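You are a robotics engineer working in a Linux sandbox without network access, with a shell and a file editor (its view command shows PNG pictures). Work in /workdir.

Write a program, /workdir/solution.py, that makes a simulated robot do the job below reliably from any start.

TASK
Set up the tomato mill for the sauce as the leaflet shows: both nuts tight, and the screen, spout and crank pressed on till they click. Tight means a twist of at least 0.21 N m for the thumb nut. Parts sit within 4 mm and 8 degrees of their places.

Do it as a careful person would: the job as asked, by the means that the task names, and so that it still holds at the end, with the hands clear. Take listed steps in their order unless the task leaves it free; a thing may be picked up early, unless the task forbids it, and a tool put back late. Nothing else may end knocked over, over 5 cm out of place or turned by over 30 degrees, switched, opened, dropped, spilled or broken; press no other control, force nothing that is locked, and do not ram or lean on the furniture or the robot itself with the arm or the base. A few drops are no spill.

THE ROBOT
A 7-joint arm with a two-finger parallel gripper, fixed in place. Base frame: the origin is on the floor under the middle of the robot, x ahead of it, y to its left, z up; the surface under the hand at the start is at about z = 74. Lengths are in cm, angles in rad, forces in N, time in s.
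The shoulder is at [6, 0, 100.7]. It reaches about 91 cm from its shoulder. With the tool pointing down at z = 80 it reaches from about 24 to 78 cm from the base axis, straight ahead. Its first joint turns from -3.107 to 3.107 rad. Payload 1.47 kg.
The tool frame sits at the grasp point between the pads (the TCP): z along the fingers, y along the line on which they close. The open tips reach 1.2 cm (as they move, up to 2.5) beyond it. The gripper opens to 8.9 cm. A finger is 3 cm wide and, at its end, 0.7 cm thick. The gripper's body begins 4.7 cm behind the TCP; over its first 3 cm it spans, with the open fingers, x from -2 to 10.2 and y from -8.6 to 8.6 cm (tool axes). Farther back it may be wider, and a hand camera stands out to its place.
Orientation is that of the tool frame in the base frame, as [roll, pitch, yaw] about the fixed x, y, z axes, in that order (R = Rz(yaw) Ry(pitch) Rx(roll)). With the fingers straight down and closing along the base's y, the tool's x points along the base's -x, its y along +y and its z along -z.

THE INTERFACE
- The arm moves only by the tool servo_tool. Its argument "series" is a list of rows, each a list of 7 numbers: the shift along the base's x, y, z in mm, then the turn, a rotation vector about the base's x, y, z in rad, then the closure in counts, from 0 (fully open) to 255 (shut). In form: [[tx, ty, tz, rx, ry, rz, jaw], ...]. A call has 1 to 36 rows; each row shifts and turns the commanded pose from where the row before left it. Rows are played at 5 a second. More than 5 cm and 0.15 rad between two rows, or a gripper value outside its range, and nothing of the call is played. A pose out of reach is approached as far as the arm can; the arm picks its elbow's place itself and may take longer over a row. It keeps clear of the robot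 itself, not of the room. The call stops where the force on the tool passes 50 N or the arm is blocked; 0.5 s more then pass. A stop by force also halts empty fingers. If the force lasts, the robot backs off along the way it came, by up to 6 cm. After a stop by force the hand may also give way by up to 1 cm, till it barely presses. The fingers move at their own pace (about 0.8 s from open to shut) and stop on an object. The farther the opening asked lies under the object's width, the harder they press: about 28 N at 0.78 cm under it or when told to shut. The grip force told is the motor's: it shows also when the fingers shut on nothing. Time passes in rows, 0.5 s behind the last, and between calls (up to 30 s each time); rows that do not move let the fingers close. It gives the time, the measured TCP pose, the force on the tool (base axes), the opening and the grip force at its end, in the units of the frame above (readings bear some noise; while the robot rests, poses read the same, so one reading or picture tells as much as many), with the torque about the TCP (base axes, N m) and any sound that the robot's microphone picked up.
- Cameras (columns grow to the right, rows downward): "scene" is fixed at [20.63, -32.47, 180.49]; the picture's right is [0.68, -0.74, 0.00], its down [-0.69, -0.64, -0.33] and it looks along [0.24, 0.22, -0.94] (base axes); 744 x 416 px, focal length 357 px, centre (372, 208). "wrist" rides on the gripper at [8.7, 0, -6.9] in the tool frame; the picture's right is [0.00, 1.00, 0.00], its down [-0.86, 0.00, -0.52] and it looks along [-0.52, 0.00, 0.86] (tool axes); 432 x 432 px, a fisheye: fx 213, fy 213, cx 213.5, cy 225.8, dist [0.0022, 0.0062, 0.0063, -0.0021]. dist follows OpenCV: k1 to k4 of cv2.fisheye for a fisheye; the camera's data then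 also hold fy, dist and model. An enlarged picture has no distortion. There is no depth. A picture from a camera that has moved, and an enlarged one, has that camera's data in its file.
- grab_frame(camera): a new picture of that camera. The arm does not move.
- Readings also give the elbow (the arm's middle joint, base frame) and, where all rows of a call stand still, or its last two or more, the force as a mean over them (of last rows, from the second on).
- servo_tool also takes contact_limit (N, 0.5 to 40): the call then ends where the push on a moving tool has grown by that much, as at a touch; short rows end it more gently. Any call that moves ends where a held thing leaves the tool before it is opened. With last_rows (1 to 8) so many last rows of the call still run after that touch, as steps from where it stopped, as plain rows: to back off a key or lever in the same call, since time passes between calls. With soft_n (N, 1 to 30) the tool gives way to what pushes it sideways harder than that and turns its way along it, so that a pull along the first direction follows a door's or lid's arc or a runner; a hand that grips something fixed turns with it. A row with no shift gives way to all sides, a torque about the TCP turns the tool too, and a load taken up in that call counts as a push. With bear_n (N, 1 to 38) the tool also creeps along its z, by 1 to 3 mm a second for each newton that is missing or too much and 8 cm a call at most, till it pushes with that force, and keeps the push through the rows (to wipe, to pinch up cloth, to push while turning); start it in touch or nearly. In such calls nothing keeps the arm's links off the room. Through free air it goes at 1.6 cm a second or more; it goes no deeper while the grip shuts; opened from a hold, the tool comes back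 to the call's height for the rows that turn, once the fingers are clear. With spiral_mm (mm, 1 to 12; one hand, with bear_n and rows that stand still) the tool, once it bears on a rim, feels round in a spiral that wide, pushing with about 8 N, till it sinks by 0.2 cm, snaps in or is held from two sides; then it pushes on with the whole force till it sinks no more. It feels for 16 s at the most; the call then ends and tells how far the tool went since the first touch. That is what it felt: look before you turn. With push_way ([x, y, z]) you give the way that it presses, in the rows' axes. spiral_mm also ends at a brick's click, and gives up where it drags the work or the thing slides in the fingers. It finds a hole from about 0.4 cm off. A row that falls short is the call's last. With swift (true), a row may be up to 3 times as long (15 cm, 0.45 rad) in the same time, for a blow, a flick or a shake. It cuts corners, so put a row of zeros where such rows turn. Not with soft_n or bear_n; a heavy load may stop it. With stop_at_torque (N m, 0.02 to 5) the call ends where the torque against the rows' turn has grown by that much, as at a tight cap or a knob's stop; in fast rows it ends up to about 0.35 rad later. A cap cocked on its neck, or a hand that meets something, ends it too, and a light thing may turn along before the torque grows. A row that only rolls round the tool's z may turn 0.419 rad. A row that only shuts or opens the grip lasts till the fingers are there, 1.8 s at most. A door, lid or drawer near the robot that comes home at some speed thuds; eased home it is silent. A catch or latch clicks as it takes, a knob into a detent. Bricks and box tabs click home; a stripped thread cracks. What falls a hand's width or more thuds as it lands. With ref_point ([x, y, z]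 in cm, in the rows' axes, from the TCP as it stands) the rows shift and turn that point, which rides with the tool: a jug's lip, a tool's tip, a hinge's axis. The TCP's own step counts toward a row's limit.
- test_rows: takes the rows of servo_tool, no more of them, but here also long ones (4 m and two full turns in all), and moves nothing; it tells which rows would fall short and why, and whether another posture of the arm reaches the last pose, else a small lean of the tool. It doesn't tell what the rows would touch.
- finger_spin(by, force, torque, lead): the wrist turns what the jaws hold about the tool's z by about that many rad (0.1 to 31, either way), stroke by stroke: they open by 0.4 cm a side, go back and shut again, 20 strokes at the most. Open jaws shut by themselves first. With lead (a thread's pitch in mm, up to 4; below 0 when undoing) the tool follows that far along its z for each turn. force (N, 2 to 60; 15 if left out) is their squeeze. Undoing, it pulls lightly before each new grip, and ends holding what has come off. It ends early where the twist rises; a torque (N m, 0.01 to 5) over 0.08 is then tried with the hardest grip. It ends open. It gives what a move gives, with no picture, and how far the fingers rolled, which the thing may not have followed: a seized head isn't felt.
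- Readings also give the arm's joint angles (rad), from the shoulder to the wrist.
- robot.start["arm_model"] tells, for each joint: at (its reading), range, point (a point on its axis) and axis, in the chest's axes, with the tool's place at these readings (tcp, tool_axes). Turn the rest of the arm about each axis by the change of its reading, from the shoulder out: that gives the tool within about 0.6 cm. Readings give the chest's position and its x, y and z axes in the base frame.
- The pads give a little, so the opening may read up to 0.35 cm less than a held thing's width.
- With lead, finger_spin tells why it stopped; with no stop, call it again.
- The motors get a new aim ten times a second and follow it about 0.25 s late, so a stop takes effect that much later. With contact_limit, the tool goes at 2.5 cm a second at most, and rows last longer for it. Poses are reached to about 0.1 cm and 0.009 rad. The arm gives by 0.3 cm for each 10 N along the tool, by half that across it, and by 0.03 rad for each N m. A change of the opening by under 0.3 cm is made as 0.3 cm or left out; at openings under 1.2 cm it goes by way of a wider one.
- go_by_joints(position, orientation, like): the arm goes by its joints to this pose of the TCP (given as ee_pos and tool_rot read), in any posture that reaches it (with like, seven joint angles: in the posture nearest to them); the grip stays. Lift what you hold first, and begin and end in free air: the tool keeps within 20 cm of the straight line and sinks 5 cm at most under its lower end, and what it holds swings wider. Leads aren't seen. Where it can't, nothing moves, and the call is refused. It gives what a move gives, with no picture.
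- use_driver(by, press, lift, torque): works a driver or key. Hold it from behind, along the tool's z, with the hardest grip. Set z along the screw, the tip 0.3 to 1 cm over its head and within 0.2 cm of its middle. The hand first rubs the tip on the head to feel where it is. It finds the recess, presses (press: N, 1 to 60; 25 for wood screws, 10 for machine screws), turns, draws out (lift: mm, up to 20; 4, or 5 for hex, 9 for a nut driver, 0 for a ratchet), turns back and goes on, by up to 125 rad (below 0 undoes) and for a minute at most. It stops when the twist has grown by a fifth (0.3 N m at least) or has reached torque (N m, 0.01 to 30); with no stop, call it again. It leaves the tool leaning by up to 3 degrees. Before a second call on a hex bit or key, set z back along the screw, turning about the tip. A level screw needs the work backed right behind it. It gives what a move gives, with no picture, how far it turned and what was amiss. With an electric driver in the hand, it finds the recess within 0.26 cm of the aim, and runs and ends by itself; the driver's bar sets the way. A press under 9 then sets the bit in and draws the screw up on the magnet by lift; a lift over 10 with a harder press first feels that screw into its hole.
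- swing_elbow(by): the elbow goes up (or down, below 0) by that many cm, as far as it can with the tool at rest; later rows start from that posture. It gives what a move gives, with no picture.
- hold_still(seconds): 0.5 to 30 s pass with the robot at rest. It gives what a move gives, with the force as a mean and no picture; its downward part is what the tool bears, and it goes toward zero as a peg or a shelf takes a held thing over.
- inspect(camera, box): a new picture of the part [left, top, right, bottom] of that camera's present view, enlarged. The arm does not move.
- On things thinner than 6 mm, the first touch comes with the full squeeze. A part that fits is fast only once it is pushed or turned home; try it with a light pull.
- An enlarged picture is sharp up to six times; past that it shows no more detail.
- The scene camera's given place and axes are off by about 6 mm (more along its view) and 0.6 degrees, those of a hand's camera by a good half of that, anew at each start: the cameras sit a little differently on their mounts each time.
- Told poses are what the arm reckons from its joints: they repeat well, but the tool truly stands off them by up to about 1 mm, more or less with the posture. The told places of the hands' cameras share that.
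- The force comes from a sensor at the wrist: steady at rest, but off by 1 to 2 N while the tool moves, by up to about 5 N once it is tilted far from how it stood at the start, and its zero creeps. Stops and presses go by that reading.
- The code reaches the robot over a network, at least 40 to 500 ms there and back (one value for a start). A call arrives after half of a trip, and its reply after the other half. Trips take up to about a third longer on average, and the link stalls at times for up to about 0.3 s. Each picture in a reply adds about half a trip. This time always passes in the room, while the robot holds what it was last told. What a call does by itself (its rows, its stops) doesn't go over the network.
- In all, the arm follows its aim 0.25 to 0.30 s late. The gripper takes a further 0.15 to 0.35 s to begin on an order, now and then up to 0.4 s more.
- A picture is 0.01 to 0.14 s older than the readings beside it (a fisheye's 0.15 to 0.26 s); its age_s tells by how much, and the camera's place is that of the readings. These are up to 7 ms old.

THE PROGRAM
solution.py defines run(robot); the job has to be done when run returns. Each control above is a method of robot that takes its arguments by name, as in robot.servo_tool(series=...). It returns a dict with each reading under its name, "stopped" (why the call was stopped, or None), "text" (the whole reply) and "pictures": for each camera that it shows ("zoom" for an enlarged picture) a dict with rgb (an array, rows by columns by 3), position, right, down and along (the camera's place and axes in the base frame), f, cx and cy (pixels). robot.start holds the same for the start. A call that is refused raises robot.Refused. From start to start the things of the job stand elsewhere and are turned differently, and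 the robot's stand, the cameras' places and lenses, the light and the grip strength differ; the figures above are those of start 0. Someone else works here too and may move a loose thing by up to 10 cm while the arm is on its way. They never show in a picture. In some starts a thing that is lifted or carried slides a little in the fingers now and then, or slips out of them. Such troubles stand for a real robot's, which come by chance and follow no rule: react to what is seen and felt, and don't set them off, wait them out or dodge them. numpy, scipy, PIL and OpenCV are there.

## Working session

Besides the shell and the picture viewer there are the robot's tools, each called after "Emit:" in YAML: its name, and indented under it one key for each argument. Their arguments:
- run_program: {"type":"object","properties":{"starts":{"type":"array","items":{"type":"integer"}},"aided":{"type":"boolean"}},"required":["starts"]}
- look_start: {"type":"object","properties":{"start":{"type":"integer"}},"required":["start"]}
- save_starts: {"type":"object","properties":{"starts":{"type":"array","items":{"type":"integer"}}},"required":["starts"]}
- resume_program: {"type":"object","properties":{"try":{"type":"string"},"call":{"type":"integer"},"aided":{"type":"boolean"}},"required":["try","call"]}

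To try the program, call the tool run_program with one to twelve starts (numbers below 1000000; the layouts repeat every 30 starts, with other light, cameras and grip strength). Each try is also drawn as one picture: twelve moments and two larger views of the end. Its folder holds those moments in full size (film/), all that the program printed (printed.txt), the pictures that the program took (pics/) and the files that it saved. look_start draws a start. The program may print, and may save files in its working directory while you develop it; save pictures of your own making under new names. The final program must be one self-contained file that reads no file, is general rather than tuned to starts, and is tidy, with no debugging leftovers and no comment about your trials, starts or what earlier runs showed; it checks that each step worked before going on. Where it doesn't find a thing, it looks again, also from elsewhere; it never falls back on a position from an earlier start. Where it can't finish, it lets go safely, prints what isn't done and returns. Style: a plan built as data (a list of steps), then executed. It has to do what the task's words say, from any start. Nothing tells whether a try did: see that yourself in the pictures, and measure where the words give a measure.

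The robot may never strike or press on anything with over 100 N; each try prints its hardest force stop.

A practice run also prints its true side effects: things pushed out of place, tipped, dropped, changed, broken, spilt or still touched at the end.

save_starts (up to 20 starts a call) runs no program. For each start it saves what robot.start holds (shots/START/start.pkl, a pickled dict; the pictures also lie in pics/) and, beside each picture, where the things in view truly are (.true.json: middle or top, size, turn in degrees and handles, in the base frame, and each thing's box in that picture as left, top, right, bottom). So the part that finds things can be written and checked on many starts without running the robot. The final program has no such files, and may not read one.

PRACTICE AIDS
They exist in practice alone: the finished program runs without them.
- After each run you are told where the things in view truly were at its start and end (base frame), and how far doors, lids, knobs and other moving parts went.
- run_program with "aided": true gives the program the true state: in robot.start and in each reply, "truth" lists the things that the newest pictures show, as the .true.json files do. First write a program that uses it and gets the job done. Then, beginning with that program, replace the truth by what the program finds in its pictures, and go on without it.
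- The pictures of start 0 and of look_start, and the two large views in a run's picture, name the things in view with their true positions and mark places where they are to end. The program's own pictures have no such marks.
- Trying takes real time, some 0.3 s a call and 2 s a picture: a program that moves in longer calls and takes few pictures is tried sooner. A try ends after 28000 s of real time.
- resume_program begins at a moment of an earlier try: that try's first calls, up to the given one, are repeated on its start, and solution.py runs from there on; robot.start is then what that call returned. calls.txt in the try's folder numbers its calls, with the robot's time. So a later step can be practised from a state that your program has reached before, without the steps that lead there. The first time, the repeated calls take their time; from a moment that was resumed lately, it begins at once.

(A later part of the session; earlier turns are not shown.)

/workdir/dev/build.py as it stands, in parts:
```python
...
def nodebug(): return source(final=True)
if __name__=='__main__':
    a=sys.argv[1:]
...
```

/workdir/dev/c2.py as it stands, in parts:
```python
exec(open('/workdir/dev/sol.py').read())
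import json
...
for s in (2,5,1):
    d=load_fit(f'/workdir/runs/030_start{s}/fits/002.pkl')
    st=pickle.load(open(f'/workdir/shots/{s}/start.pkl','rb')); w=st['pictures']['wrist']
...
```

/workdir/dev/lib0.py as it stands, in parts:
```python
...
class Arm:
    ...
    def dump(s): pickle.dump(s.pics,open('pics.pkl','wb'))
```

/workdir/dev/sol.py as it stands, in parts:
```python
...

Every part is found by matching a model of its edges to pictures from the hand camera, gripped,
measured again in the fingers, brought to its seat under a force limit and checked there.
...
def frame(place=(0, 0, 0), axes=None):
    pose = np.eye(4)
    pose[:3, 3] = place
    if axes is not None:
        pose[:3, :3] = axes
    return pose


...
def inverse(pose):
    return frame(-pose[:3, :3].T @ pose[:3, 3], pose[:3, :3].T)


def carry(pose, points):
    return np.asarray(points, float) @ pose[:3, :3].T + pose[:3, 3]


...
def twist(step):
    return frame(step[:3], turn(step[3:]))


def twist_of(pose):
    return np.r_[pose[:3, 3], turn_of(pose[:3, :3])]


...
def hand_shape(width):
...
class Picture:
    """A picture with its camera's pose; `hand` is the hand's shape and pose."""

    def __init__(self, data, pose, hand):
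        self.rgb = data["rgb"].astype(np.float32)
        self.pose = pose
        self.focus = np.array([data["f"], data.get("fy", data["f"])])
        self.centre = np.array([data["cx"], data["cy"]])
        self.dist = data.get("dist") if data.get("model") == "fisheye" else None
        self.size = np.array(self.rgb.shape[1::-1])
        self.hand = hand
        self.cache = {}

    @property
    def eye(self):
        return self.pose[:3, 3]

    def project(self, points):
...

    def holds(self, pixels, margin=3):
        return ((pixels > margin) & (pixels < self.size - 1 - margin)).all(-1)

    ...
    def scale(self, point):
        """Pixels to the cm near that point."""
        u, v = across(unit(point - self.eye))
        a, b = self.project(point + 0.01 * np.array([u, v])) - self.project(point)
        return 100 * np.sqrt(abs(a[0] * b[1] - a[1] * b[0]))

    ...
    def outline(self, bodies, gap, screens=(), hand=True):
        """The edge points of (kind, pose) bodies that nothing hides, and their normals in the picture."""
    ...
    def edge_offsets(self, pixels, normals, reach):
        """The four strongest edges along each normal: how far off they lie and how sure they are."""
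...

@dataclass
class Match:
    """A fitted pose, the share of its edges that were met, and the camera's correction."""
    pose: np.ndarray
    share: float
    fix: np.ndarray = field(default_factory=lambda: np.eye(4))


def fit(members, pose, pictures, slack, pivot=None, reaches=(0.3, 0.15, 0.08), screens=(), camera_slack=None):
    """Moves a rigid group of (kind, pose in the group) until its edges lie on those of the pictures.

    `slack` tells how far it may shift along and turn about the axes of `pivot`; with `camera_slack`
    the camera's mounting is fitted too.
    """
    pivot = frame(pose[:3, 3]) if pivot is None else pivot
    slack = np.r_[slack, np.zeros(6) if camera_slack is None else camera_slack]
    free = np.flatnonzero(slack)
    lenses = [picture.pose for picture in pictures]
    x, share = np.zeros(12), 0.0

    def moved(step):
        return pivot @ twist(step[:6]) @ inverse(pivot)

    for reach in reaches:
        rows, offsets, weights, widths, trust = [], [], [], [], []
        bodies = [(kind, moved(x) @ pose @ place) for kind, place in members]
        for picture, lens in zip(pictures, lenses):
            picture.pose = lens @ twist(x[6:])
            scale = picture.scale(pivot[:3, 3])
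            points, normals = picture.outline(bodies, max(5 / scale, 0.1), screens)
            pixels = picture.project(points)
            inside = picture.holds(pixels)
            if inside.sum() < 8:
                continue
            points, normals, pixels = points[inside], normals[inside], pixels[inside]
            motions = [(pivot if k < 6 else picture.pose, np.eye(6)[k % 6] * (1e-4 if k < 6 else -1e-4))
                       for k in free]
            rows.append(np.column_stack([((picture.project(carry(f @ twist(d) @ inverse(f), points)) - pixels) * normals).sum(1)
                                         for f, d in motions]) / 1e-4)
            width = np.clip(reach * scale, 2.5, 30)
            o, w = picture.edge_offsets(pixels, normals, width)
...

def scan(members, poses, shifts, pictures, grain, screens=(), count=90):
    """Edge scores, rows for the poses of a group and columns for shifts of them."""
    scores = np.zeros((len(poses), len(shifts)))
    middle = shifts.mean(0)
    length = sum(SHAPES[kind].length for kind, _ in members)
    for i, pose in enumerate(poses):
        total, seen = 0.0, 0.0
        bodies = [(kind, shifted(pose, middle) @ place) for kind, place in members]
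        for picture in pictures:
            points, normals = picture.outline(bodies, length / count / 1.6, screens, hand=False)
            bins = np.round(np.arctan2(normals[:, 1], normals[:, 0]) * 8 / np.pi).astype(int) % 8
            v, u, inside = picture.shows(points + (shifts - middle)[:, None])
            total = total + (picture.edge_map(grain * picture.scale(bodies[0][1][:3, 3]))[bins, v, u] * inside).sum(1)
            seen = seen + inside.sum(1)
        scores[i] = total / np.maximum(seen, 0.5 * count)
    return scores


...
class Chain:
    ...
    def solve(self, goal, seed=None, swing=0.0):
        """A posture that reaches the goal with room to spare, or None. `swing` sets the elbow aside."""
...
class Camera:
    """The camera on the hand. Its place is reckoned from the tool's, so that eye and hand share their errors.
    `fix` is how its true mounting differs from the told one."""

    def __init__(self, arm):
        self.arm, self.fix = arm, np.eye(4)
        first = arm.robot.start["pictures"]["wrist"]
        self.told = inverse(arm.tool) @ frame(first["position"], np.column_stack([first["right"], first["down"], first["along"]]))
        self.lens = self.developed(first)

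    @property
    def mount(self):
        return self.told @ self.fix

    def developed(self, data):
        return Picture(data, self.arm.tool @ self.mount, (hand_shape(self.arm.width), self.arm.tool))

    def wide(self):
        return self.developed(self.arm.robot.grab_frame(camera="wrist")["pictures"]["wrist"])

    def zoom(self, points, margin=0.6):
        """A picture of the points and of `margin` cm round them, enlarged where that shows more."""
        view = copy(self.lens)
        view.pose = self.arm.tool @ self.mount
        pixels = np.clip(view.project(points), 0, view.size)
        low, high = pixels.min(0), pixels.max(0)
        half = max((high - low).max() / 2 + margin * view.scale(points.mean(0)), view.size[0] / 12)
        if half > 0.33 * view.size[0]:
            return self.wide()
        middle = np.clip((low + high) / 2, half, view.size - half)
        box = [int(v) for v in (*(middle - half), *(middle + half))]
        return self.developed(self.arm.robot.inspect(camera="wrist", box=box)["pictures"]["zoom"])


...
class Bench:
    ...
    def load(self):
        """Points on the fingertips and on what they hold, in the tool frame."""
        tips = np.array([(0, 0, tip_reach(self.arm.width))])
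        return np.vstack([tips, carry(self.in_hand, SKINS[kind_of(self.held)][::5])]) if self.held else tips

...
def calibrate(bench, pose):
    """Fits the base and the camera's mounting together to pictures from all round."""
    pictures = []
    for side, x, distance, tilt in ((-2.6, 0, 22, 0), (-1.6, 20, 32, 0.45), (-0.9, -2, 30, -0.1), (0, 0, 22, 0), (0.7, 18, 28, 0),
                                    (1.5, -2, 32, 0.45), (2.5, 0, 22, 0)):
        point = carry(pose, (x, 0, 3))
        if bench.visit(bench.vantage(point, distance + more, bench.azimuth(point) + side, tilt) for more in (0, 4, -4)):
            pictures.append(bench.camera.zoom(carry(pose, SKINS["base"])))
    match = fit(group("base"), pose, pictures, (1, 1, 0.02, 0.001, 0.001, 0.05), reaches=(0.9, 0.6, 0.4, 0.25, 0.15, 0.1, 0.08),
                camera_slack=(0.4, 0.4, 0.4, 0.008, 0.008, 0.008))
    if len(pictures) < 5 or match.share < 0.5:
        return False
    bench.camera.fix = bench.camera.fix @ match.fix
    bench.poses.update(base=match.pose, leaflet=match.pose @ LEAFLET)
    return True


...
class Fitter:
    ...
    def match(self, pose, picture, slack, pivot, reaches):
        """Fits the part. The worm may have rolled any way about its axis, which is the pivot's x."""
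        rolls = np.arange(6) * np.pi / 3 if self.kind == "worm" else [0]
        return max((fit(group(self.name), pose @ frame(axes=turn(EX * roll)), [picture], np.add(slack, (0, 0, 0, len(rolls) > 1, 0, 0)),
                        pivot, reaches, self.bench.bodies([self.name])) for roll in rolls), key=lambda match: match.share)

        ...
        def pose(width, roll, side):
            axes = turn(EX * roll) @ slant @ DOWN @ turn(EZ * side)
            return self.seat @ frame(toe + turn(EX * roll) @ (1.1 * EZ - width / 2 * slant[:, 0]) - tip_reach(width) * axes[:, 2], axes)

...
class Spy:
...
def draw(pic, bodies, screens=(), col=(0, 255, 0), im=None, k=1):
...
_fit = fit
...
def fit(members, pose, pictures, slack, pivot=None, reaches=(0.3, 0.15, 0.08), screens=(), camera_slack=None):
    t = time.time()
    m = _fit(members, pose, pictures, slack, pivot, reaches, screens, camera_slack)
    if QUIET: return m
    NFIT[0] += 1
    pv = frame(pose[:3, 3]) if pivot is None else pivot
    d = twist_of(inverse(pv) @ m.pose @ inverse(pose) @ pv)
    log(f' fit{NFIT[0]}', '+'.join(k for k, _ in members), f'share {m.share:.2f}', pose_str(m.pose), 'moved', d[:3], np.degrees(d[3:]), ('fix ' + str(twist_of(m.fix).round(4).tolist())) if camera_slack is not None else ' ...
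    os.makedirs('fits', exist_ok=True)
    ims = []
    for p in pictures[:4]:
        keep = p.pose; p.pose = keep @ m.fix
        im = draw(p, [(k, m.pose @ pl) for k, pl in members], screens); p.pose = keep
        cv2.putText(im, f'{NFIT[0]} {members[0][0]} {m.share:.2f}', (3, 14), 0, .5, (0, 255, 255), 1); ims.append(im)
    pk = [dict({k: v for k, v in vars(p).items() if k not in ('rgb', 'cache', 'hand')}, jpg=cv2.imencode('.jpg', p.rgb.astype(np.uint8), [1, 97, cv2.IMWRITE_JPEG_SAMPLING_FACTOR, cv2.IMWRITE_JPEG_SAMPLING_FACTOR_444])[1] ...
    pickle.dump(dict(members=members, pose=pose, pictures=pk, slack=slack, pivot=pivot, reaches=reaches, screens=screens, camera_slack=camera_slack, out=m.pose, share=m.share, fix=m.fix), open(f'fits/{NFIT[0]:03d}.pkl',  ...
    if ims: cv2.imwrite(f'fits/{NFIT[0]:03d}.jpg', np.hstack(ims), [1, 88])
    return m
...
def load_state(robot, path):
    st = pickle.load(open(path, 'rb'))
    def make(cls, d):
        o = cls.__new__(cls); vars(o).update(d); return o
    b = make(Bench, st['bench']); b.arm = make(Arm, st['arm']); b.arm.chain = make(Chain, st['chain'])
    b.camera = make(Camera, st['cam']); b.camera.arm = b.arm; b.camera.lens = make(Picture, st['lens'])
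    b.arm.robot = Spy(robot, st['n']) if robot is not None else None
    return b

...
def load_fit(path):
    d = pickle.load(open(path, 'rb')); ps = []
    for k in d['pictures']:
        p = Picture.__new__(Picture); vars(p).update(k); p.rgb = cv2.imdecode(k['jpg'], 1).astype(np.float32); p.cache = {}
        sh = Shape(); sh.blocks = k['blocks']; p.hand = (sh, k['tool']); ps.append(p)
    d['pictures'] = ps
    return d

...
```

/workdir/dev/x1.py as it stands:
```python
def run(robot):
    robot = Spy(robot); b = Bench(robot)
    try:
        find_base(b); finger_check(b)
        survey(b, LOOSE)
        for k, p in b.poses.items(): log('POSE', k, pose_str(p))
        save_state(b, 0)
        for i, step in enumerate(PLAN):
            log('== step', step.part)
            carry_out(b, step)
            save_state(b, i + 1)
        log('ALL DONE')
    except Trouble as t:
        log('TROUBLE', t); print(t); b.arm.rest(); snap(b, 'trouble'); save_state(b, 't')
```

```bash
cd /workdir/dev; cat > c3.py <<'EOF'
exec(open('/workdir/dev/sol.py').read())
def project(self, points):
    q=getattr(self,'q',np.zeros(8))
    local = (points - self.eye) @ self.pose[:3, :3]
    flat = local[..., :2] / np.maximum(local[..., 2:], 1e-3)
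    r = np.maximum(np.linalg.norm(flat, axis=-1, keepdims=True), 1e-9); a=np.arctan(r)
    # tan-space
    flat=flat*(1+q[0]+q[3]*a*a)*np.array([1+q[4],1-q[4]])+q[1:3]
    # angle-space
    r = np.maximum(np.linalg.norm(flat, axis=-1, keepdims=True), 1e-9); a=np.arctan(r)
    th=flat/r*a*(1+q[5])+q[6:8]
    a=np.maximum(np.linalg.norm(th, axis=-1, keepdims=True), 1e-9)
    flat=th/a*np.tan(np.minimum(a,1.5))
    return flat*self.focus+self.centre
Picture.project=project
def gfit(members,pose,pictures,slack,reaches):
    slack=np.array(slack,float); free=np.flatnonzero(slack); lenses=[p.pose for p in pictures]; x=np.zeros(20); pivot=frame(pose[:3,3])
    moved=lambda s: pivot@twist(s[:6])@inverse(pivot)
    for reach in reaches:
        rows, offsets, weights, widths, trust = [], [], [], [], []
        bodies=[(k,moved(x)@pose@pl) for k,pl in members]
        for p,lens in zip(pictures,lenses):
            p.pose=lens@twist(x[6:12]); p.q=x[12:].copy(); scale=p.scale(pivot[:3,3])
            pts,n=p.outline(bodies,max(5/scale,.1)); px=p.project(pts); ins=p.holds(px); pts,n,px=pts[ins],n[ins],px[ins]
            cols=[]
            for k in free:
                if k<12:
                    f=pivot if k<6 else p.pose; d=np.eye(6)[k%6]*(1e-4 if k<6 else -1e-4)
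                    cols.append(((p.project(carry(f@twist(d)@inverse(f),pts))-px)*n).sum(1))
                else:
                    p.q[k-12]+=1e-4; cols.append(((p.project(pts)-px)*n).sum(1)); p.q[k-12]-=1e-4
            rows.append(np.column_stack(cols)/1e-4); width=np.clip(reach*scale,2.5,30); o,w=p.edge_offsets(px,n,width)
            offsets.append(o);weights.append(w);widths.append(np.full((len(o),1),width));trust.append(np.full((len(o),1),min(1,16/len(o))/max(.5,.02*scale)**2))
        rows, offsets, weights, widths, trust = map(np.vstack, (rows, offsets, weights, widths, trust))
        step, prior = np.zeros(len(free)), 1 / slack[free] ** 2
        for narrow in (0.6, 0.5, 0.4, 0.3, 0.3, 0.25):
            sigma = np.maximum(widths * narrow, 0.9)
            belief = weights * np.exp(-0.5 * ((offsets - (rows @ step)[:, None]) / sigma) ** 2)
            share = belief.max(1).mean()
            belief *= trust / (belief.sum(1, keepdims=True) + 0.15)
            H=rows.T @ (rows * belief.sum(1, keepdims=True)) + np.diag(prior)
            step = np.linalg.solve(H, rows.T @ (belief * offsets).sum(1) - prior * x[free])
        x[free]+=step
    for p,l in zip(pictures,lenses): p.pose=l; p.q=np.zeros(8)
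    return share,x,moved(x)@pose
if __name__=='__main__':
  R=(1.2,0.9,0.9,0.6,0.6,0.4,0.4,0.25,0.25,0.15,0.1,0.08)
  for s in (2,4,5,1,3,6):
    d=load_fit(f'/workdir/runs/030_start{s}/fits/002.pkl'); print(s)
    for name,q in (('none',[0]*8),('f',[.03,0,0,0,0,0,0,0]),('f c',[.03,.03,.03,0,0,0,0,0]),('fa ca',[0,0,0,0,0,.03,.03,.03]),('f c k asp',[.03,.03,.03,.05,.01,0,0,0]),('all',[.03,.03,.03,.05,.01,.03,.03,.03])):
        sh,x,po=gfit(d['members'],d['pose'],d['pictures'],[1,1,.02,.001,.001,.05,.4,.4,.4,.008,.008,.008]+q,R)
        print(f'  {name:10s}',round(sh,3),po[:2,3],x[6:9],x[9:12].round(4).tolist(),x[12:].round(4).tolist())
EOF
python3 c3.py
```

```text
2
  none       0.545 [52.96 11.92] [ 0.08 -0.49  0.31] [-0.0132, 0.0199, 0.003] [0.0, 0.0, 0.0, 0.0, 0.0, 0.0, 0.0, 0.0]
  f          0.722 [52.9  11.91] [ 0.42 -0.34 -0.06] [-0.0077, 0.0113, 0.0016] [0.0272, 0.0, 0.0, 0.0, 0.0, 0.0, 0.0, 0.0]
  f c        0.728 [52.91 11.91] [ 0.4  -0.33 -0.02] [-0.0086, 0.0092, 0.0024] [0.0268, -0.004, 0.0013, 0.0, 0.0, 0.0, 0.0, 0.0]
  fa ca      0.734 [52.9  11.92] [ 0.42 -0.27 -0.16] [0.0014, 0.0055, 0.0016] [0.0, 0.0, 0.0, 0.0, 0.0, 0.0214, -0.0047, -0.0064]
  f c k asp  0.744 [52.91 11.92] [ 0.4  -0.26 -0.05] [-0.0064, 0.0067, 0.0026] [0.0246, -0.0082, 0.0016, 0.0097, 0.0021, 0.0, 0.0, 0.0]
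  all        0.745 [52.9  11.92] [ 0.4  -0.26 -0.06] [-0.0038, 0.0014, 0.0024] [0.0172, -0.0077, 0.0018, 0.0013, 0.0021, 0.0077, -0.0054, -0.0026]
4
  none       0.633 [34.05 50.81] [-0.04  0.66 -0.62] [0.0136, -0.0088, 0.0031] [0.0, 0.0, 0.0, 0.0, 0.0, 0.0, 0.0, 0.0]
  f          0.743 [34.05 50.82] [-0.2   0.46 -0.28] [0.0066, -0.005, 0.0031] [-0.0206, 0.0, 0.0, 0.0, 0.0, 0.0, 0.0, 0.0]
  f c        0.754 [34.05 50.81] [-0.18  0.4  -0.26] [0.0098, -0.0023, 0.0018] [-0.022, 0.0044, -0.0057, 0.0, 0.0, 0.0, 0.0, 0.0]
  fa ca      0.753 [34.06 50.82] [-0.19  0.43 -0.26] [-0.0046, 0.0012, 0.0034] [0.0, 0.0, 0.0, 0.0, 0.0, -0.0154, 0.0062, 0.0096]
  f c k asp  0.76 [34.05 50.81] [-0.19  0.4  -0.24] [0.0082, -0.0025, 0.0021] [-0.0198, 0.0038, -0.0041, -0.0064, 0.0002, 0.0, 0.0, 0.0]
  all        0.764 [34.05 50.81] [-0.19  0.42 -0.26] [0.0004, 0.0015, 0.0025] [-0.0242, 0.0028, -0.0052, -0.0116, 0.0001, 0.0056, 0.0045, 0.0091]
5
  none       0.653 [52.92  4.87] [ 0.44 -0.08 -0.41] [0.01, -0.0083, 0.0029] [0.0, 0.0, 0.0, 0.0, 0.0, 0.0, 0.0, 0.0]
  f          0.739 [52.9   4.86] [ 0.29 -0.24 -0.03] [0.0069, -0.0038, 0.0007] [-0.0227, 0.0, 0.0, 0.0, 0.0, 0.0, 0.0, 0.0]
  f c        0.747 [52.91  4.85] [ 0.26 -0.29  0.03] [0.0105, -0.0033, 0.0008] [-0.0251, -0.0004, -0.0058, 0.0, 0.0, 0.0, 0.0, 0.0]
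  fa ca      0.753 [52.92  4.85] [ 0.28 -0.24 -0.04] [-0.0029, 0.0016, 0.001] [0.0, 0.0, 0.0, 0.0, 0.0, -0.0156, 0.0047, 0.0086]
  f c k asp  0.757 [52.91  4.85] [ 0.25 -0.28  0.03] [0.0093, -0.0031, 0.0007] [-0.0218, -0.0008, -0.0045, -0.0081, 0.0005, 0.0, 0.0, 0.0]
  all        0.762 [52.92  4.85] [ 0.25 -0.27  0.02] [0.0025, 0.003, 0.001] [-0.0172, -0.0018, -0.0051, -0.0049, 0.0003, -0.0038, 0.0066, 0.0073]
1
  none       0.8 [34.13 45.81] [-0.33  0.25  0.08] [-0.0022, -0.0017, -0.0013] [0.0, 0.0, 0.0, 0.0, 0.0, 0.0, 0.0, 0.0]
  f          0.8 [34.12 45.81] [-0.3   0.26  0.04] [-0.0019, -0.0025, -0.0011] [0.0022, 0.0, 0.0, 0.0, 0.0, 0.0, 0.0, 0.0]
  f c        0.8 [34.12 45.81] [-0.31  0.27  0.04] [-0.002, -0.0029, -0.001] [0.0021, -0.0007, 0.0002, 0.0, 0.0, 0.0, 0.0, 0.0]
  fa ca      0.801 [34.12 45.82] [-0.3   0.27  0.03] [-0.0037, -0.0006, -0.0011] [0.0, 0.0, 0.0, 0.0, 0.0, 0.0019, 0.0019, 0.0022]
  f c k asp  0.801 [34.12 45.82] [-0.31  0.27  0.04] [-0.0022, -0.0029, -0.001] [0.0025, -0.0007, 0.0005, -0.0009, 0.0002, 0.0, 0.0, 0.0]
  all        0.801 [34.13 45.82] [-0.31  0.27  0.04] [-0.004, -0.0003, -0.0009] [-0.0023, -0.0011, -0.0001, -0.0057, 0.0, 0.0051, 0.0027, 0.0023]
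3
  none       0.716 [38.99 40.76] [-0.13  0.03  0.1 ] [0.0011, -0.0037, -0.0025] [0.0, 0.0, 0.0, 0.0, 0.0, 0.0, 0.0, 0.0]
  f          0.717 [38.99 40.76] [-0.14  0.03  0.11] [0.001, -0.0034, -0.0027] [-0.0009, 0.0, 0.0, 0.0, 0.0, 0.0, 0.0, 0.0]
  f c        0.719 [39.   40.76] [-0.15  0.01  0.14] [0.0024, -0.0036, -0.0025] [-0.0022, -0.0009, -0.0022, 0.0, 0.0, 0.0, 0.0, 0.0]
  fa ca      0.721 [39.   40.76] [-0.15  0.02  0.14] [0.0023, -0.0027, -0.0028] [0.0, 0.0, 0.0, 0.0, 0.0, -0.0017, 0.0002, -0.0016]
  f c k asp  0.726 [39.   40.76] [-0.16  0.01  0.16] [0.0006, -0.0038, -0.0024] [0.0008, -0.0018, -0.0003, -0.0085, 0.0003, 0.0, 0.0, 0.0]
  all        0.727 [39.   40.76] [-0.16  0.01  0.16] [0.001, -0.0026, -0.0023] [-0.0027, -0.0018, -0.0004, -0.012, 0.0003, 0.0037, 0.0013, -0.0002]
6
  none       0.697 [ 45.9  -39.01] [ 0.05  0.04 -0.09] [0.0006, -0.0028, 0.0018] [0.0, 0.0, 0.0, 0.0, 0.0, 0.0, 0.0, 0.0]
  f          0.744 [ 45.89 -39.01] [-0.07 -0.01  0.07] [-0.0011, 0.0012, 0.0005] [-0.0105, 0.0, 0.0, 0.0, 0.0, 0.0, 0.0, 0.0]
  f c        0.746 [ 45.89 -39.02] [-0.1  -0.01  0.09] [0.0001, 0.0002, 0.0011] [-0.0116, -0.0022, -0.0016, 0.0, 0.0, 0.0, 0.0, 0.0]
  fa ca      0.749 [ 45.89 -39.02] [-0.08 -0.01  0.09] [-0.0059, -0.0005, 0.0004] [0.0, 0.0, 0.0, 0.0, 0.0, -0.0082, -0.0018, 0.0042]
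  f c k asp  0.747 [ 45.89 -39.02] [-0.1  -0.01  0.11] [-0.0005, 0.0002, 0.001] [-0.0096, -0.0022, -0.0009, -0.0047, 0.0013, 0.0, 0.0, 0.0]
  all        0.748 [ 45.89 -39.02] [-0.1  -0.01  0.11] [-0.0034, 0.0009, 0.001] [-0.0092, -0.0021, -0.0013, -0.0042, 0.001, -0.0004, 0.0006, 0.0032]
```

```bash
cd /workdir/dev
cat > /workdir/solution.py <<'EOF'
import pickle
def run(robot):
    out=[robot.grab_frame(camera='wrist')['pictures']['wrist']]
    for box in ([20,60,150,190],[280,60,410,190],[150,10,280,140],[150,130,280,260],[10,170,140,300],[290,170,420,300]):
        out.append(robot.inspect(camera='wrist',box=box)['pictures']['zoom'])
    pickle.dump(out,open('p.pkl','wb'))
EOF
```

```text
(no output)
```

Emit:
run_program:
  starts: [2,4]

```text
start 2: the program ran to its end; ended at 4 s after 7 calls; force stops 0; side effects: none; picture: runs/031_start2/film.png
truly, at the start (base frame, cm): mill housing middle [51.8, 40.6, 78.3], turned -60.0 degrees; mill worm middle [71.2, -22.7, 79.0], turned -20.0 degrees; spacer bush middle [33.1, 26.2, 77.0], turned -89.0 degrees; hopper middle [47.3, -33.3, 77.7], turned -67.0 degrees; tomato pusher middle [57.6, 24.8, 79.4], turned -46.0 degrees; pulp bowl middle [42.4, -14.9, 76.5], turned -82.0 degrees; skin cup middle [38.9, 15.4, 76.5], turned -167.0 degrees; thumb nut middle [46.3, -2.7, 75.0], turned -150.0 degrees; thumb nut middle [29.6, 16.4, 75.0], turned 72.0 degrees; cone screen middle [61.6, -20.7, 79.1], turned 81.0 degrees; skin spout middle [65.2, -32.1, 79.0], turned 96.0 degrees; mill crank middle [31.1, 34.6, 77.1], turned 14.0 degrees; crank rest middle [31.6, 32.3, 75.2], turned -76.0 degrees
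truly, at the end (base frame, cm): mill housing middle [51.8, 40.6, 78.3], turned -60.0 degrees; mill worm middle [71.2, -22.7, 79.0], turned -20.0 degrees; spacer bush middle [33.1, 26.2, 77.0], turned -89.0 degrees; hopper middle [47.3, -33.3, 77.7], turned -67.0 degrees; tomato pusher middle [57.6, 24.8, 79.4], turned -46.0 degrees; pulp bowl middle [42.4, -14.9, 76.5], turned -82.0 degrees; skin cup middle [38.9, 15.4, 76.5], turned -167.0 degrees; thumb nut middle [46.3, -2.7, 75.0], turned -150.0 degrees; thumb nut middle [29.6, 16.4, 75.0], turned 72.0 degrees; cone screen middle [61.6, -20.7, 79.1], turned 81.0 degrees; skin spout middle [65.2, -32.1, 79.0], turned 96.0 degrees; mill crank middle [31.1, 34.6, 77.1], turned 14.0 degrees; crank rest middle [31.6, 32.3, 75.2], turned -76.0 degrees

start 4: the program ran to its end; ended at 2 s after 7 calls; force stops 0; side effects: none; picture: runs/031_start4/film.png
truly, at the start (base frame, cm): mill housing middle [19.5, 65.8, 78.3], turned -56.0 degrees; mill worm middle [71.2, 42.2, 79.0], turned 32.0 degrees; spacer bush middle [6.5, 51.9, 77.0], turned -23.0 degrees; hopper middle [64.0, 14.7, 77.7], turned -30.0 degrees; tomato pusher middle [25.1, 40.9, 79.4], turned -163.0 degrees; pulp bowl middle [48.3, 24.1, 76.5], turned -32.0 degrees; skin cup middle [35.3, 32.0, 76.5], turned 66.0 degrees; thumb nut middle [17.1, 44.9, 75.0], turned -100.0 degrees; thumb nut middle [26.3, 50.5, 75.0], turned 48.0 degrees; cone screen middle [63.8, 35.9, 79.1], turned 133.0 degrees; skin spout middle [75.0, 31.7, 79.0], turned 148.0 degrees; mill crank middle [-1.9, 53.5, 77.1], turned 79.0 degrees
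truly, at the end (base frame, cm): mill housing middle [19.5, 65.8, 78.3], turned -56.0 degrees; mill worm middle [71.2, 42.2, 79.0], turned 32.0 degrees; spacer bush middle [6.5, 51.9, 77.0], turned -23.0 degrees; hopper middle [64.0, 14.7, 77.7], turned -30.0 degrees; tomato pusher middle [25.1, 40.9, 79.4], turned -163.0 degrees; pulp bowl middle [48.3, 24.1, 76.5], turned -32.0 degrees; skin cup middle [35.3, 32.0, 76.5], turned 66.0 degrees; thumb nut middle [17.1, 44.9, 75.0], turned -100.0 degrees; thumb nut middle [26.3, 50.5, 75.0], turned 48.0 degrees; cone screen middle [63.8, 35.9, 79.1], turned 133.0 degrees; skin spout middle [75.0, 31.7, 79.0], turned 148.0 degrees; mill crank middle [-1.9, 53.5, 77.1], turned 79.0 degrees
```

```bash
cd /workdir/dev; cat > c4.py <<'EOF'
exec(open('/workdir/dev/sol.py').read())
for s in (2,4):
    out=pickle.load(open(f'/workdir/runs/031_start{s}/p.pkl','rb'))
    P=[Picture(d,np.eye(4),None) for d in out]; w=P[0]
    A=[];B=[]
    for z in P[1:]:
        v,u=np.indices(z.rgb.shape[:2]); flat=(np.dstack([u,v])-z.centre)/z.focus
        px=w.project(np.dstack([flat,np.ones(u.shape)])).astype(np.float32)
        warped=cv2.remap(w.rgb,px,None,cv2.INTER_CUBIC)
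        a=cv2.GaussianBlur(z.rgb.mean(2),(0,0),2.5); b=cv2.GaussianBlur(warped.mean(2),(0,0),1.5)
        a8,b8=[np.clip(x,0,255).astype(np.uint8) for x in (a,b)]
        pts=cv2.goodFeaturesToTrack(a8,60,.05,15)
        p2,ok,err=cv2.calcOpticalFlowPyrLK(a8,b8,pts,None,winSize=(41,41),maxLevel=2)
        pts,p2=pts[ok[:,0]>0,0],p2[ok[:,0]>0,0]
        f=lambda q: w.project(np.c_[(q-z.centre)/z.focus,np.ones(len(q))])
        d=f(p2)-f(pts)
        print(s,'at',np.median(f(pts),0)-w.centre,'shift in wide px',np.median(d,0),'mad',np.median(abs(d-np.median(d,0)),0),len(d), z.focus, z.rgb.shape)
EOF
python3 c4.py
```

```text
2 at [-109.21 -144.75] shift in wide px [-0.15 -0.17] mad [0.1  0.14] 14 [219.3 219.3] (432, 432, 3)
2 at [  57.16 -103.8 ] shift in wide px [-0.44 -0.43] mad [0.4  0.68] 9 [219.4 219.4] (432, 432, 3)
2 at [  -8.25 -118.03] shift in wide px [-0.44 -0.45] mad [0.24 0.32] 31 [354.3 354.3] (432, 432, 3)
2 at [ -1.57 -26.92] shift in wide px [-0.54 -0.41] mad [0.34 0.3 ] 48 [638. 638.] (432, 432, 3)
2 at [-137.66   36.93] shift in wide px [-0.6  -0.34] mad [0.52 0.26] 45 [386.8 386.8] (432, 432, 3)
2 at [77.03 -3.79] shift in wide px [-0.09 -0.63] mad [0.11 0.13] 7 [377.3 377.3] (432, 432, 3)
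4 at [-167.37 -170.69] shift in wide px [-0.37  0.15] mad [0.81 0.64] 15 [219.3 219.3] (432, 432, 3)
4 at [  85.01 -121.61] shift in wide px [-0.13 -0.13] mad [0.29 0.36] 50 [219.4 219.4] (432, 432, 3)
4 at [  63.65 -168.29] shift in wide px [-0.37 -0.38] mad [0.12 0.12] 33 [354.3 354.3] (432, 432, 3)
4 at [ 25.26 -31.99] shift in wide px [-0.27 -0.42] mad [0.41 0.39] 54 [638. 638.] (432, 432, 3)
4 at [-117.16   49.25] shift in wide px [-0.05 -0.42] mad [0.37 0.52] 51 [386.8 386.8] (432, 432, 3)
4 at [174.52  56.4 ] shift in wide px [ 0.02 -0.36] mad [0.1  0.08] 60 [377.3 377.3] (432, 432, 3)
```

```bash
cd /workdir/dev; python3 - <<'EOF'
import re
p='src/3_see.py'; t=open(p).read()
t=t.replace('''    """A picture with its camera's pose; `hand` is the hand's shape and pose."""

    def __init__(self, data, pose, hand):
        self.rgb = data["rgb"].astype(np.float32)
        self.pose = pose
        self.focus = np.array([data["f"], data.get("fy", data["f"])])
        self.centre = np.array([data["cx"], data["cy"]])
        self.dist = data.get("dist") if data.get("model") == "fisheye" else None
''','''    """A picture with its camera's pose. `flaw` is how the lens departs from its data: in scale, in scale toward
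    the rim and in its centre. `hand` is the hand's shape and pose."""

    def __init__(self, data, pose, flaw, hand):
        self.rgb = data["rgb"].astype(np.float32)
        self.pose, self.flaw = pose, flaw
        self.dist = data.get("dist") if data.get("model") == "fisheye" else None
        self.focus = np.array([data["f"], data.get("fy", data["f"])])
        self.centre = np.array([data["cx"], data["cy"]]) - 0.4 * (self.dist is not None)
''')
t=t.replace('''        flat = local[..., :2] / np.maximum(local[..., 2:], 1e-3)
        if self.dist''','''        flat = local[..., :2] / np.maximum(local[..., 2:], 1e-3)
        angle = np.arctan(np.linalg.norm(flat, axis=-1, keepdims=True))
        flat = flat * (1 + self.flaw[0] + self.flaw[1] * angle ** 2) + self.flaw[2:]
        if self.dist''')
t=t.replace('''    def holds(self, pixels''','''    def corrected(self, fix):
        """The same picture with the camera's pose twisted by the first six values and the rest added to its flaw."""
        other = copy(self)
        other.pose, other.flaw = self.pose @ twist(fix[:6]), self.flaw + fix[6:]
        return other

    def holds(self, pixels''')
a=t.index('@dataclass\nclass Match'); b=t.index('def scan(')
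t=t[:a]+'''@dataclass
class Match:
    """A fitted pose, the share of its edges that were met, and the camera's correction."""
    pose: np.ndarray
    share: float
    fix: np.ndarray


def fit(members, pose, pictures, slack, pivot=None, reaches=(0.3, 0.15, 0.08), screens=(), camera_slack=(0,) * 10):
    """Moves a rigid group of (kind, pose in the group) until its edges lie on those of the pictures.

    `slack` tells how far it may shift along and turn about the axes of `pivot`; with `camera_slack`
    the camera's mounting and lens are fitted too.
    """
    pivot = frame(pose[:3, 3]) if pivot is None else pivot
    slack = np.r_[slack, camera_slack]
    free = np.flatnonzero(slack)
    x, share = np.zeros(len(slack)), 0.0

    def motion(values):
        return pivot @ twist(values[:6]) @ inverse(pivot)

    for reach in reaches:
        rows, offsets, weights, widths, trust = [], [], [], [], []
        bodies = [(kind, motion(x) @ pose @ place) for kind, place in members]
        for picture in pictures:
            view = picture.corrected(x[6:])
            scale = view.scale(pivot[:3, 3])
            points, normals = view.outline(bodies, max(5 / scale, 0.1), screens)
            pixels = view.project(points)
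            inside = view.holds(pixels)
            if inside.sum() < 8:
                continue
            points, normals, pixels = carry(inverse(motion(x)), points[inside]), normals[inside], pixels[inside]
            rows.append(np.column_stack([((picture.corrected(near[6:]).project(carry(motion(near), points)) - pixels) * normals).sum(1)
                                         for near in x + 1e-4 * np.eye(len(x))[free]]) / 1e-4)
            width = np.clip(reach * scale, 2.5, 30)
            o, w = view.edge_offsets(pixels, normals, width)
            offsets.append(o)
            weights.append(w)
            widths.append(np.full((len(o), 1), width))
            trust.append(np.full((len(o), 1), min(1.0, 16 / len(o)) / max(0.5, 0.02 * scale) ** 2))
        if not rows:
            return Match(pose, 0.0, x[6:])
        rows, offsets, weights, widths, trust = map(np.vstack, (rows, offsets, weights, widths, trust))
        step, prior = np.zeros(len(free)), 1 / slack[free] ** 2
        for narrow in (0.6, 0.5, 0.4, 0.3, 0.3, 0.25):
            sigma = np.maximum(widths * narrow, 0.9)
            belief = weights * np.exp(-0.5 * ((offsets - (rows @ step)[:, None]) / sigma) ** 2)
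            share = belief.max(1).mean()
            belief *= trust / (belief.sum(1, keepdims=True) + 0.15)
            step = np.linalg.solve(rows.T @ (rows * belief.sum(1, keepdims=True)) + np.diag(prior),
                                   rows.T @ (belief * offsets).sum(1) - prior * x[free])
        x[free] += step
    return Match(motion(x) @ pose, share, x[6:])


'''+t[b:]
open(p,'w').write(t)

p='src/4_arm.py'; t=open(p).read()
t=t.replace('''    """The camera on the hand. Its place is reckoned from the tool's, so that eye and hand share their errors.
    `fix` is how its true mounting differs from the told one."""

    def __init__(self, arm):
        self.arm, self.fix = arm, np.eye(4)
        first = arm.robot.start["pictures"]["wrist"]
        self.told = inverse(arm.tool) @ frame(first["position"], np.column_stack([first["right"], first["down"], first["along"]]))
        self.lens = self.developed(first)

    @property
    def mount(self):
        return self.told @ self.fix

    def developed(self, data):
        return Picture(data, self.arm.tool @ self.mount, (hand_shape(self.arm.width), self.arm.tool))
''','''    """The camera on the hand. Its place is reckoned from the tool's, so that eye and hand share their errors."""

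    def __init__(self, arm):
        self.arm, self.flaw = arm, np.zeros(4)
        first = arm.robot.start["pictures"]["wrist"]
        self.mount = inverse(arm.tool) @ frame(first["position"], np.column_stack([first["right"], first["down"], first["along"]]))
        self.lens = self.developed(first)

    def correct(self, fix):
        self.mount, self.flaw = self.mount @ twist(fix[:6]), self.flaw + fix[6:]

    def developed(self, data):
        return Picture(data, self.arm.tool @ self.mount, self.flaw, (hand_shape(self.arm.width), self.arm.tool))
''')
t=t.replace("view.pose = self.arm.tool @ self.mount\n","view.pose, view.flaw = self.arm.tool @ self.mount, self.flaw\n")
open(p,'w').write(t)

p='src/6_survey.py'; t=open(p).read()
t=t.replace('''reaches=(0.9, 0.6, 0.4, 0.25, 0.15, 0.1, 0.08),
                camera_slack=(0.4, 0.4, 0.4, 0.008, 0.008, 0.008))''','''reaches=np.geomspace(1.3, 0.08, 14),
                camera_slack=(0.4, 0.4, 0.4, 0.008, 0.008, 0.008, 0.03, 0.015, 0.005, 0.005))''')
t=t.replace("bench.camera.fix = bench.camera.fix @ match.fix","bench.camera.correct(match.fix)")
open(p,'w').write(t)

p='src/9_dbg.py'; t=open(p).read()
t=t.replace("screens=(), camera_slack=None):\n    t = time","screens=(), camera_slack=(0,)*10):\n    t = time")
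t=t.replace("('fix ' + str(twist_of(m.fix).round(4).tolist())) if camera_slack is not None else ''","('fix ' + str(m.fix.round(4).tolist())) if any(camera_slack) else ''")
t=t.replace('''        keep = p.pose; p.pose = keep @ m.fix
        im = draw(p, [(k, m.pose @ pl) for k, pl in members], screens); p.pose = keep
''','''        im = draw(p.corrected(m.fix), [(k, m.pose @ pl) for k, pl in members], screens)
''')
t=t.replace("    b.arm.robot = Spy(robot, st['n'])","    if 'told' in st['cam']: b.camera.mount = b.camera.told @ b.camera.fix; b.camera.flaw = np.zeros(4)\n    b.arm.robot = Spy(robot, st['n'])")
t=t.replace("p.cache = {}\n","p.cache = {}; p.flaw = k.get('flaw', np.zeros(4))\n")
open(p,'w').write(t)
EOF
python3 build.py x1.py
cat > c5.py <<'EOF'
exec(open('/workdir/dev/sol.py').read())
for s in (1,2,3,4,5,6):
    d=load_fit(f'/workdir/runs/030_start{s}/fits/002.pkl'); t=time.time()
    m=_fit(d['members'],d['pose'],d['pictures'],d['slack'],reaches=np.geomspace(1.3,.08,14),camera_slack=(0.4, 0.4, 0.4, 0.008, 0.008, 0.008, 0.03, 0.015, 0.005, 0.005))
    print(s,round(m.share,3),m.pose[:3,3],m.fix.round(4).tolist(),round(time.time()-t,1))
EOF
python3 c5.py; ./lg ../runs/030_start4/log.txt | tail -12; ./lg ../runs/030_start6/log.txt | grep -E "POSE|TROUBLE"
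```

```text
1 0.801 [34.12 45.81 74.  ] [-0.3136, 0.2646, 0.0349, -0.0024, -0.003, -0.0009, 0.0028, -0.0009, -0.0012, 0.0006] 0.6
2 0.795 [52.9  11.89 74.01] [0.505, -0.1083, 0.5618, 0.0033, 0.0078, 0.0021, -0.0011, -0.0003, 0.0002, -0.0033] 0.6
3 0.726 [39.   40.76 74.  ] [-0.1566, -0.0014, 0.1218, 0.0002, -0.003, -0.0027, 0.0021, -0.0073, -0.0002, -0.0005] 0.6
4 0.797 [34.04 50.82 74.01] [-0.2749, 0.2728, -0.743, -0.0005, -0.0018, 0.0028, -0.0003, 0.0002, 0.0001, 0.0004] 0.6
5 0.787 [52.91  4.86 74.01] [0.1908, -0.3839, -0.4662, 0.0015, -0.0017, 0.0006, -0.0017, -0.0034, -0.0014, -0.0007] 0.6
6 0.759 [ 45.89 -39.01  74.  ] [-0.1158, -0.0724, -0.1202, -0.0046, 0.001, 0.0008, -0.0005, -0.0022, -0.0019, 0.0009] 0.6
 #236 go_by t554 [21.54 53.25 94.09] F [-0.2 -0.5 -0.2] T [0.06 -0.03 0.02] w 8.88 [1.45 0.42 -0.02 1.58 -0.38 1.32 -1.06] 
 #237 go_by t556 [21.52 53.26 88.96] F [-0.1 -0.7 -0.4] T [0.08 -0.03 0.03] w 8.88 [1.44 0.47 -0.01 1.65 -0.39 1.21 -1.01] 
 #238 servo t557 [21.53 53.3 89.02] F [-0.2 -0.2 0.1] T [0.03 -0.02 0.01] w 8.88 
 fit43 nut share 0.81 [26.47 50.52 74.01] yaw -0.0 moved [0.15 -0. -0.] 0.0s
 #240 servo t559 [2.92 -1.6 -7.57] [24.5 51.63 81.44] F [-0.1 -0.5 -0.3] T [0.06 -0.03 0.01] w 4.39 
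 #241 servo t562 [1.52 -0.88 -4.14] CL6 [25.97 50.71 77.31] F [-0.3 -0.4 -0.4] T [0.04 -0.06 0.02] w 4.39 
 #242 servo t563 [25.98 50.73 77.36] F [0.2 -0.2 -0.1] T [0.03 0.02 0.] w 2.71 
 #243 servo t565 [-0.26 0.15 1.47] [25.68 50.94 78.84] F [-0.2 -0.4 -0.7] T [0.04 -0.06 0.01] w 2.71 
 #244 servo t566 [-0.77 0.45 4.41] [24.91 51.34 83.22] F [-0.5 -0.4 -0.8] T [0.04 -0.1 0.02] w 2.71 
TROUBLE no clear way for the hand
 #245 hold_ t568 [24.93 51.35 83.21] F [-0.5 -0.3 -0.8] T [0.02 -0.1 0.01] w 2.71 
== state t at call 246
POSE base [45.9 -39.01 73.99] yaw -119.8
POSE leaflet [60.65 -55.52 73.99] yaw -119.8
POSE hopper [9.35 -67.92 73.84] yaw 0.1
POSE rack [29.93 -75. 73.94] yaw -120.9
POSE worm [36.61 -72.7 78.92] yaw -120.9
POSE screen [32.45 -63.1 79.04] yaw -120.9
POSE spout [24.18 -76.92 78.94] yaw -120.9
POSE bowl [13.68 -52.3 73.88] yaw 0.0
POSE cup [30.27 -40.84 73.91] yaw 0.0
POSE rest [50.41 -14.97 73.88] yaw -93.4
POSE crank [53.82 -16.58 76.93] yaw -93.4
POSE bush [50.04 -21.16 76.86] yaw -93.4
POSE housing [67.74 -24.25 77.4] yaw -101.9
POSE pusher [48.99 -27.61 73.99] yaw 0.0
POSE far nut [34.66 -30.11 74.] yaw -0.0
POSE near nut [39.3 -11.25 74.] yaw 0.0
TROUBLE no grip on the worm is in reach
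```

View /workdir/runs/030_start4/trouble.jpg

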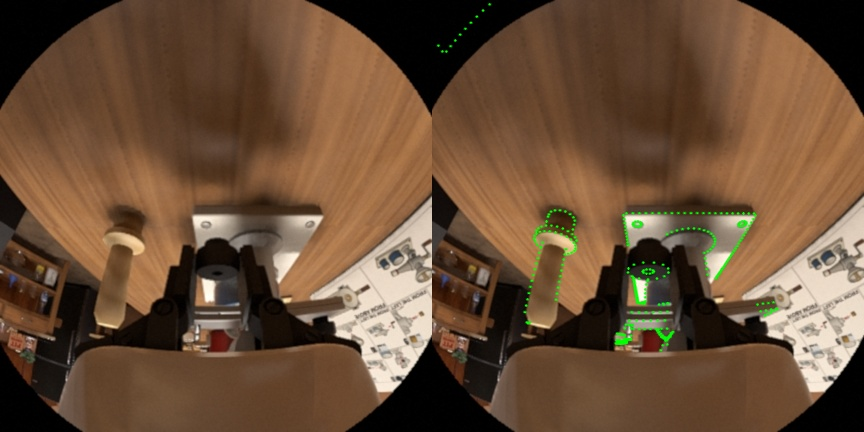

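```bash
cd /workdir/dev; cat > c6.py <<'EOF'
exec(open('/workdir/dev/sol.py').read())
for s in (2,4,5):
    d=load_fit(f'/workdir/runs/030_start{s}/fits/002.pkl')
    for cs in ((0.4, 0.4, 0.4, 0.008, 0.008, 0.008, 0,0,0,0),(0.4, 0.4, 0.4, 0.008, 0.008, 0.008, 0.03, 0.015, 0.005, 0.005),(0.4, 0.4, 0.4, 0.008, 0.008, 0.008, 0.03, 0, 0,0)):
      for R in (d['reaches'],np.geomspace(1.3,.08,14)):
        m=_fit(d['members'],d['pose'],d['pictures'],d['slack'],reaches=R,camera_slack=cs)
        print(s,round(m.share,3),m.pose[:3,3],m.fix.round(4).tolist())
    p=d['pictures'][0]; print(p.focus,p.centre,p.flaw)
EOF
python3 c6.py; sed -n 1,50p src/3_see.py
```

```text
2 0.791 [52.9  11.9  74.01] [0.5059, -0.0768, 0.5309, 0.0015, 0.0076, 0.0022, 0.0, 0.0, 0.0, 0.0]
2 0.791 [52.9  11.9  74.01] [0.505, -0.0769, 0.5309, 0.0015, 0.0076, 0.0021, 0.0, 0.0, 0.0, 0.0]
2 0.795 [52.9  11.89 74.01] [0.5044, -0.1075, 0.5599, 0.0033, 0.0079, 0.0021, -0.001, -0.0003, 0.0002, -0.0032]
2 0.795 [52.9  11.89 74.01] [0.505, -0.1083, 0.5618, 0.0033, 0.0078, 0.0021, -0.0011, -0.0003, 0.0002, -0.0033]
2 0.792 [52.9  11.9  74.01] [0.503, -0.085, 0.497, 0.0011, 0.0077, 0.0021, 0.0016, 0.0, 0.0, 0.0]
2 0.791 [52.9  11.9  74.01] [0.5039, -0.0852, 0.4967, 0.0011, 0.0077, 0.0021, 0.0016, 0.0, 0.0, 0.0]
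[202.6 202.6] [319.3 271.9] [0. 0. 0. 0.]
4 0.796 [34.04 50.82 74.01] [-0.2752, 0.2663, -0.7478, -0.0004, -0.0018, 0.0028, 0.0, 0.0, 0.0, 0.0]
4 0.796 [34.04 50.82 74.01] [-0.2758, 0.2666, -0.7473, -0.0004, -0.0018, 0.0028, 0.0, 0.0, 0.0, 0.0]
4 0.797 [34.04 50.82 74.01] [-0.2745, 0.2731, -0.7458, -0.0006, -0.0018, 0.0028, -0.0003, 0.0002, 0.0001, 0.0004]
4 0.797 [34.04 50.82 74.01] [-0.2749, 0.2728, -0.743, -0.0005, -0.0018, 0.0028, -0.0003, 0.0002, 0.0001, 0.0004]
4 0.796 [34.04 50.82 74.01] [-0.2765, 0.2694, -0.732, -0.0003, -0.0018, 0.0028, -0.0007, 0.0, 0.0, 0.0]
4 0.796 [34.04 50.82 74.01] [-0.276, 0.2697, -0.7313, -0.0003, -0.0018, 0.0028, -0.0007, 0.0, 0.0, 0.0]
[148. 148.] [317.3 317.3] [0. 0. 0. 0.]
5 0.784 [52.9   4.86 74.01] [0.2078, -0.3809, -0.5421, 0.0009, -0.0011, 0.0002, 0.0, 0.0, 0.0, 0.0]
5 0.784 [52.9   4.86 74.01] [0.2065, -0.3816, -0.5414, 0.0009, -0.001, 0.0002, 0.0, 0.0, 0.0, 0.0]
5 0.787 [52.91  4.86 74.01] [0.1889, -0.384, -0.4645, 0.0015, -0.0016, 0.0006, -0.0017, -0.0034, -0.0014, -0.0008]
5 0.787 [52.91  4.86 74.01] [0.1908, -0.3839, -0.4662, 0.0015, -0.0017, 0.0006, -0.0017, -0.0034, -0.0014, -0.0007]
5 0.784 [52.9   4.86 74.01] [0.2062, -0.3778, -0.5267, 0.001, -0.001, 0.0002, -0.0007, 0.0, 0.0, 0.0]
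5 0.784 [52.9   4.86 74.01] [0.2083, -0.377, -0.5269, 0.0011, -0.0011, 0.0002, -0.0007, 0.0, 0.0, 0.0]
[223. 223.] [321.7 243.5] [0. 0. 0. 0.]
# ---------------------------------------------------------------- seeing

class Picture:
    """A picture with its camera's pose. `flaw` is how the lens departs from its data: in scale, in scale toward
    the rim and in its centre. `hand` is the hand's shape and pose."""

    def __init__(self, data, pose, flaw, hand):
        self.rgb = data["rgb"].astype(np.float32)
        self.pose, self.flaw = pose, flaw
        self.dist = data.get("dist") if data.get("model") == "fisheye" else None
        self.focus = np.array([data["f"], data.get("fy", data["f"])])
        self.centre = np.array([data["cx"], data["cy"]]) - 0.4 * (self.dist is not None)
        self.size = np.array(self.rgb.shape[1::-1])
        self.hand = hand
        self.cache = {}

    @property
    def eye(self):
        return self.pose[:3, 3]

    def project(self, points):
        """Pixels of points in the base frame; those behind the camera land far outside."""
        local = (points - self.eye) @ self.pose[:3, :3]
        flat = local[..., :2] / np.maximum(local[..., 2:], 1e-3)
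        angle = np.arctan(np.linalg.norm(flat, axis=-1, keepdims=True))
        flat = flat * (1 + self.flaw[0] + self.flaw[1] * angle ** 2) + self.flaw[2:]
        if self.dist is not None:
            r = np.maximum(np.linalg.norm(flat, axis=-1, keepdims=True), 1e-9)
            angle = np.arctan(r)
            flat = flat / r * angle * np.polyval([*self.dist[::-1], 1], angle ** 2)
        return flat * self.focus + self.centre

    def corrected(self, fix):
        """The same picture with the camera's pose twisted by the first six values and the rest added to its flaw."""
        other = copy(self)
        other.pose, other.flaw = self.pose @ twist(fix[:6]), self.flaw + fix[6:]
        return other

    def holds(self, pixels, margin=3):
        return ((pixels > margin) & (pixels < self.size - 1 - margin)).all(-1)

    def shows(self, points):
        """Whole pixels (rows, columns) of far points, and which of them are in view beside the hand."""
        if "free" not in self.cache:
            free = np.ones(self.rgb.shape[:2], np.uint8)
            shape, tool = self.hand
            for low, high in shape.blocks:
                corners = carry(tool, list(product(*np.linspace(low - 0.1, high + 0.1, 5).T)))
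                corners = corners[(corners - self.eye) @ self.pose[:3, 2] > 1]
                if len(corners):
```

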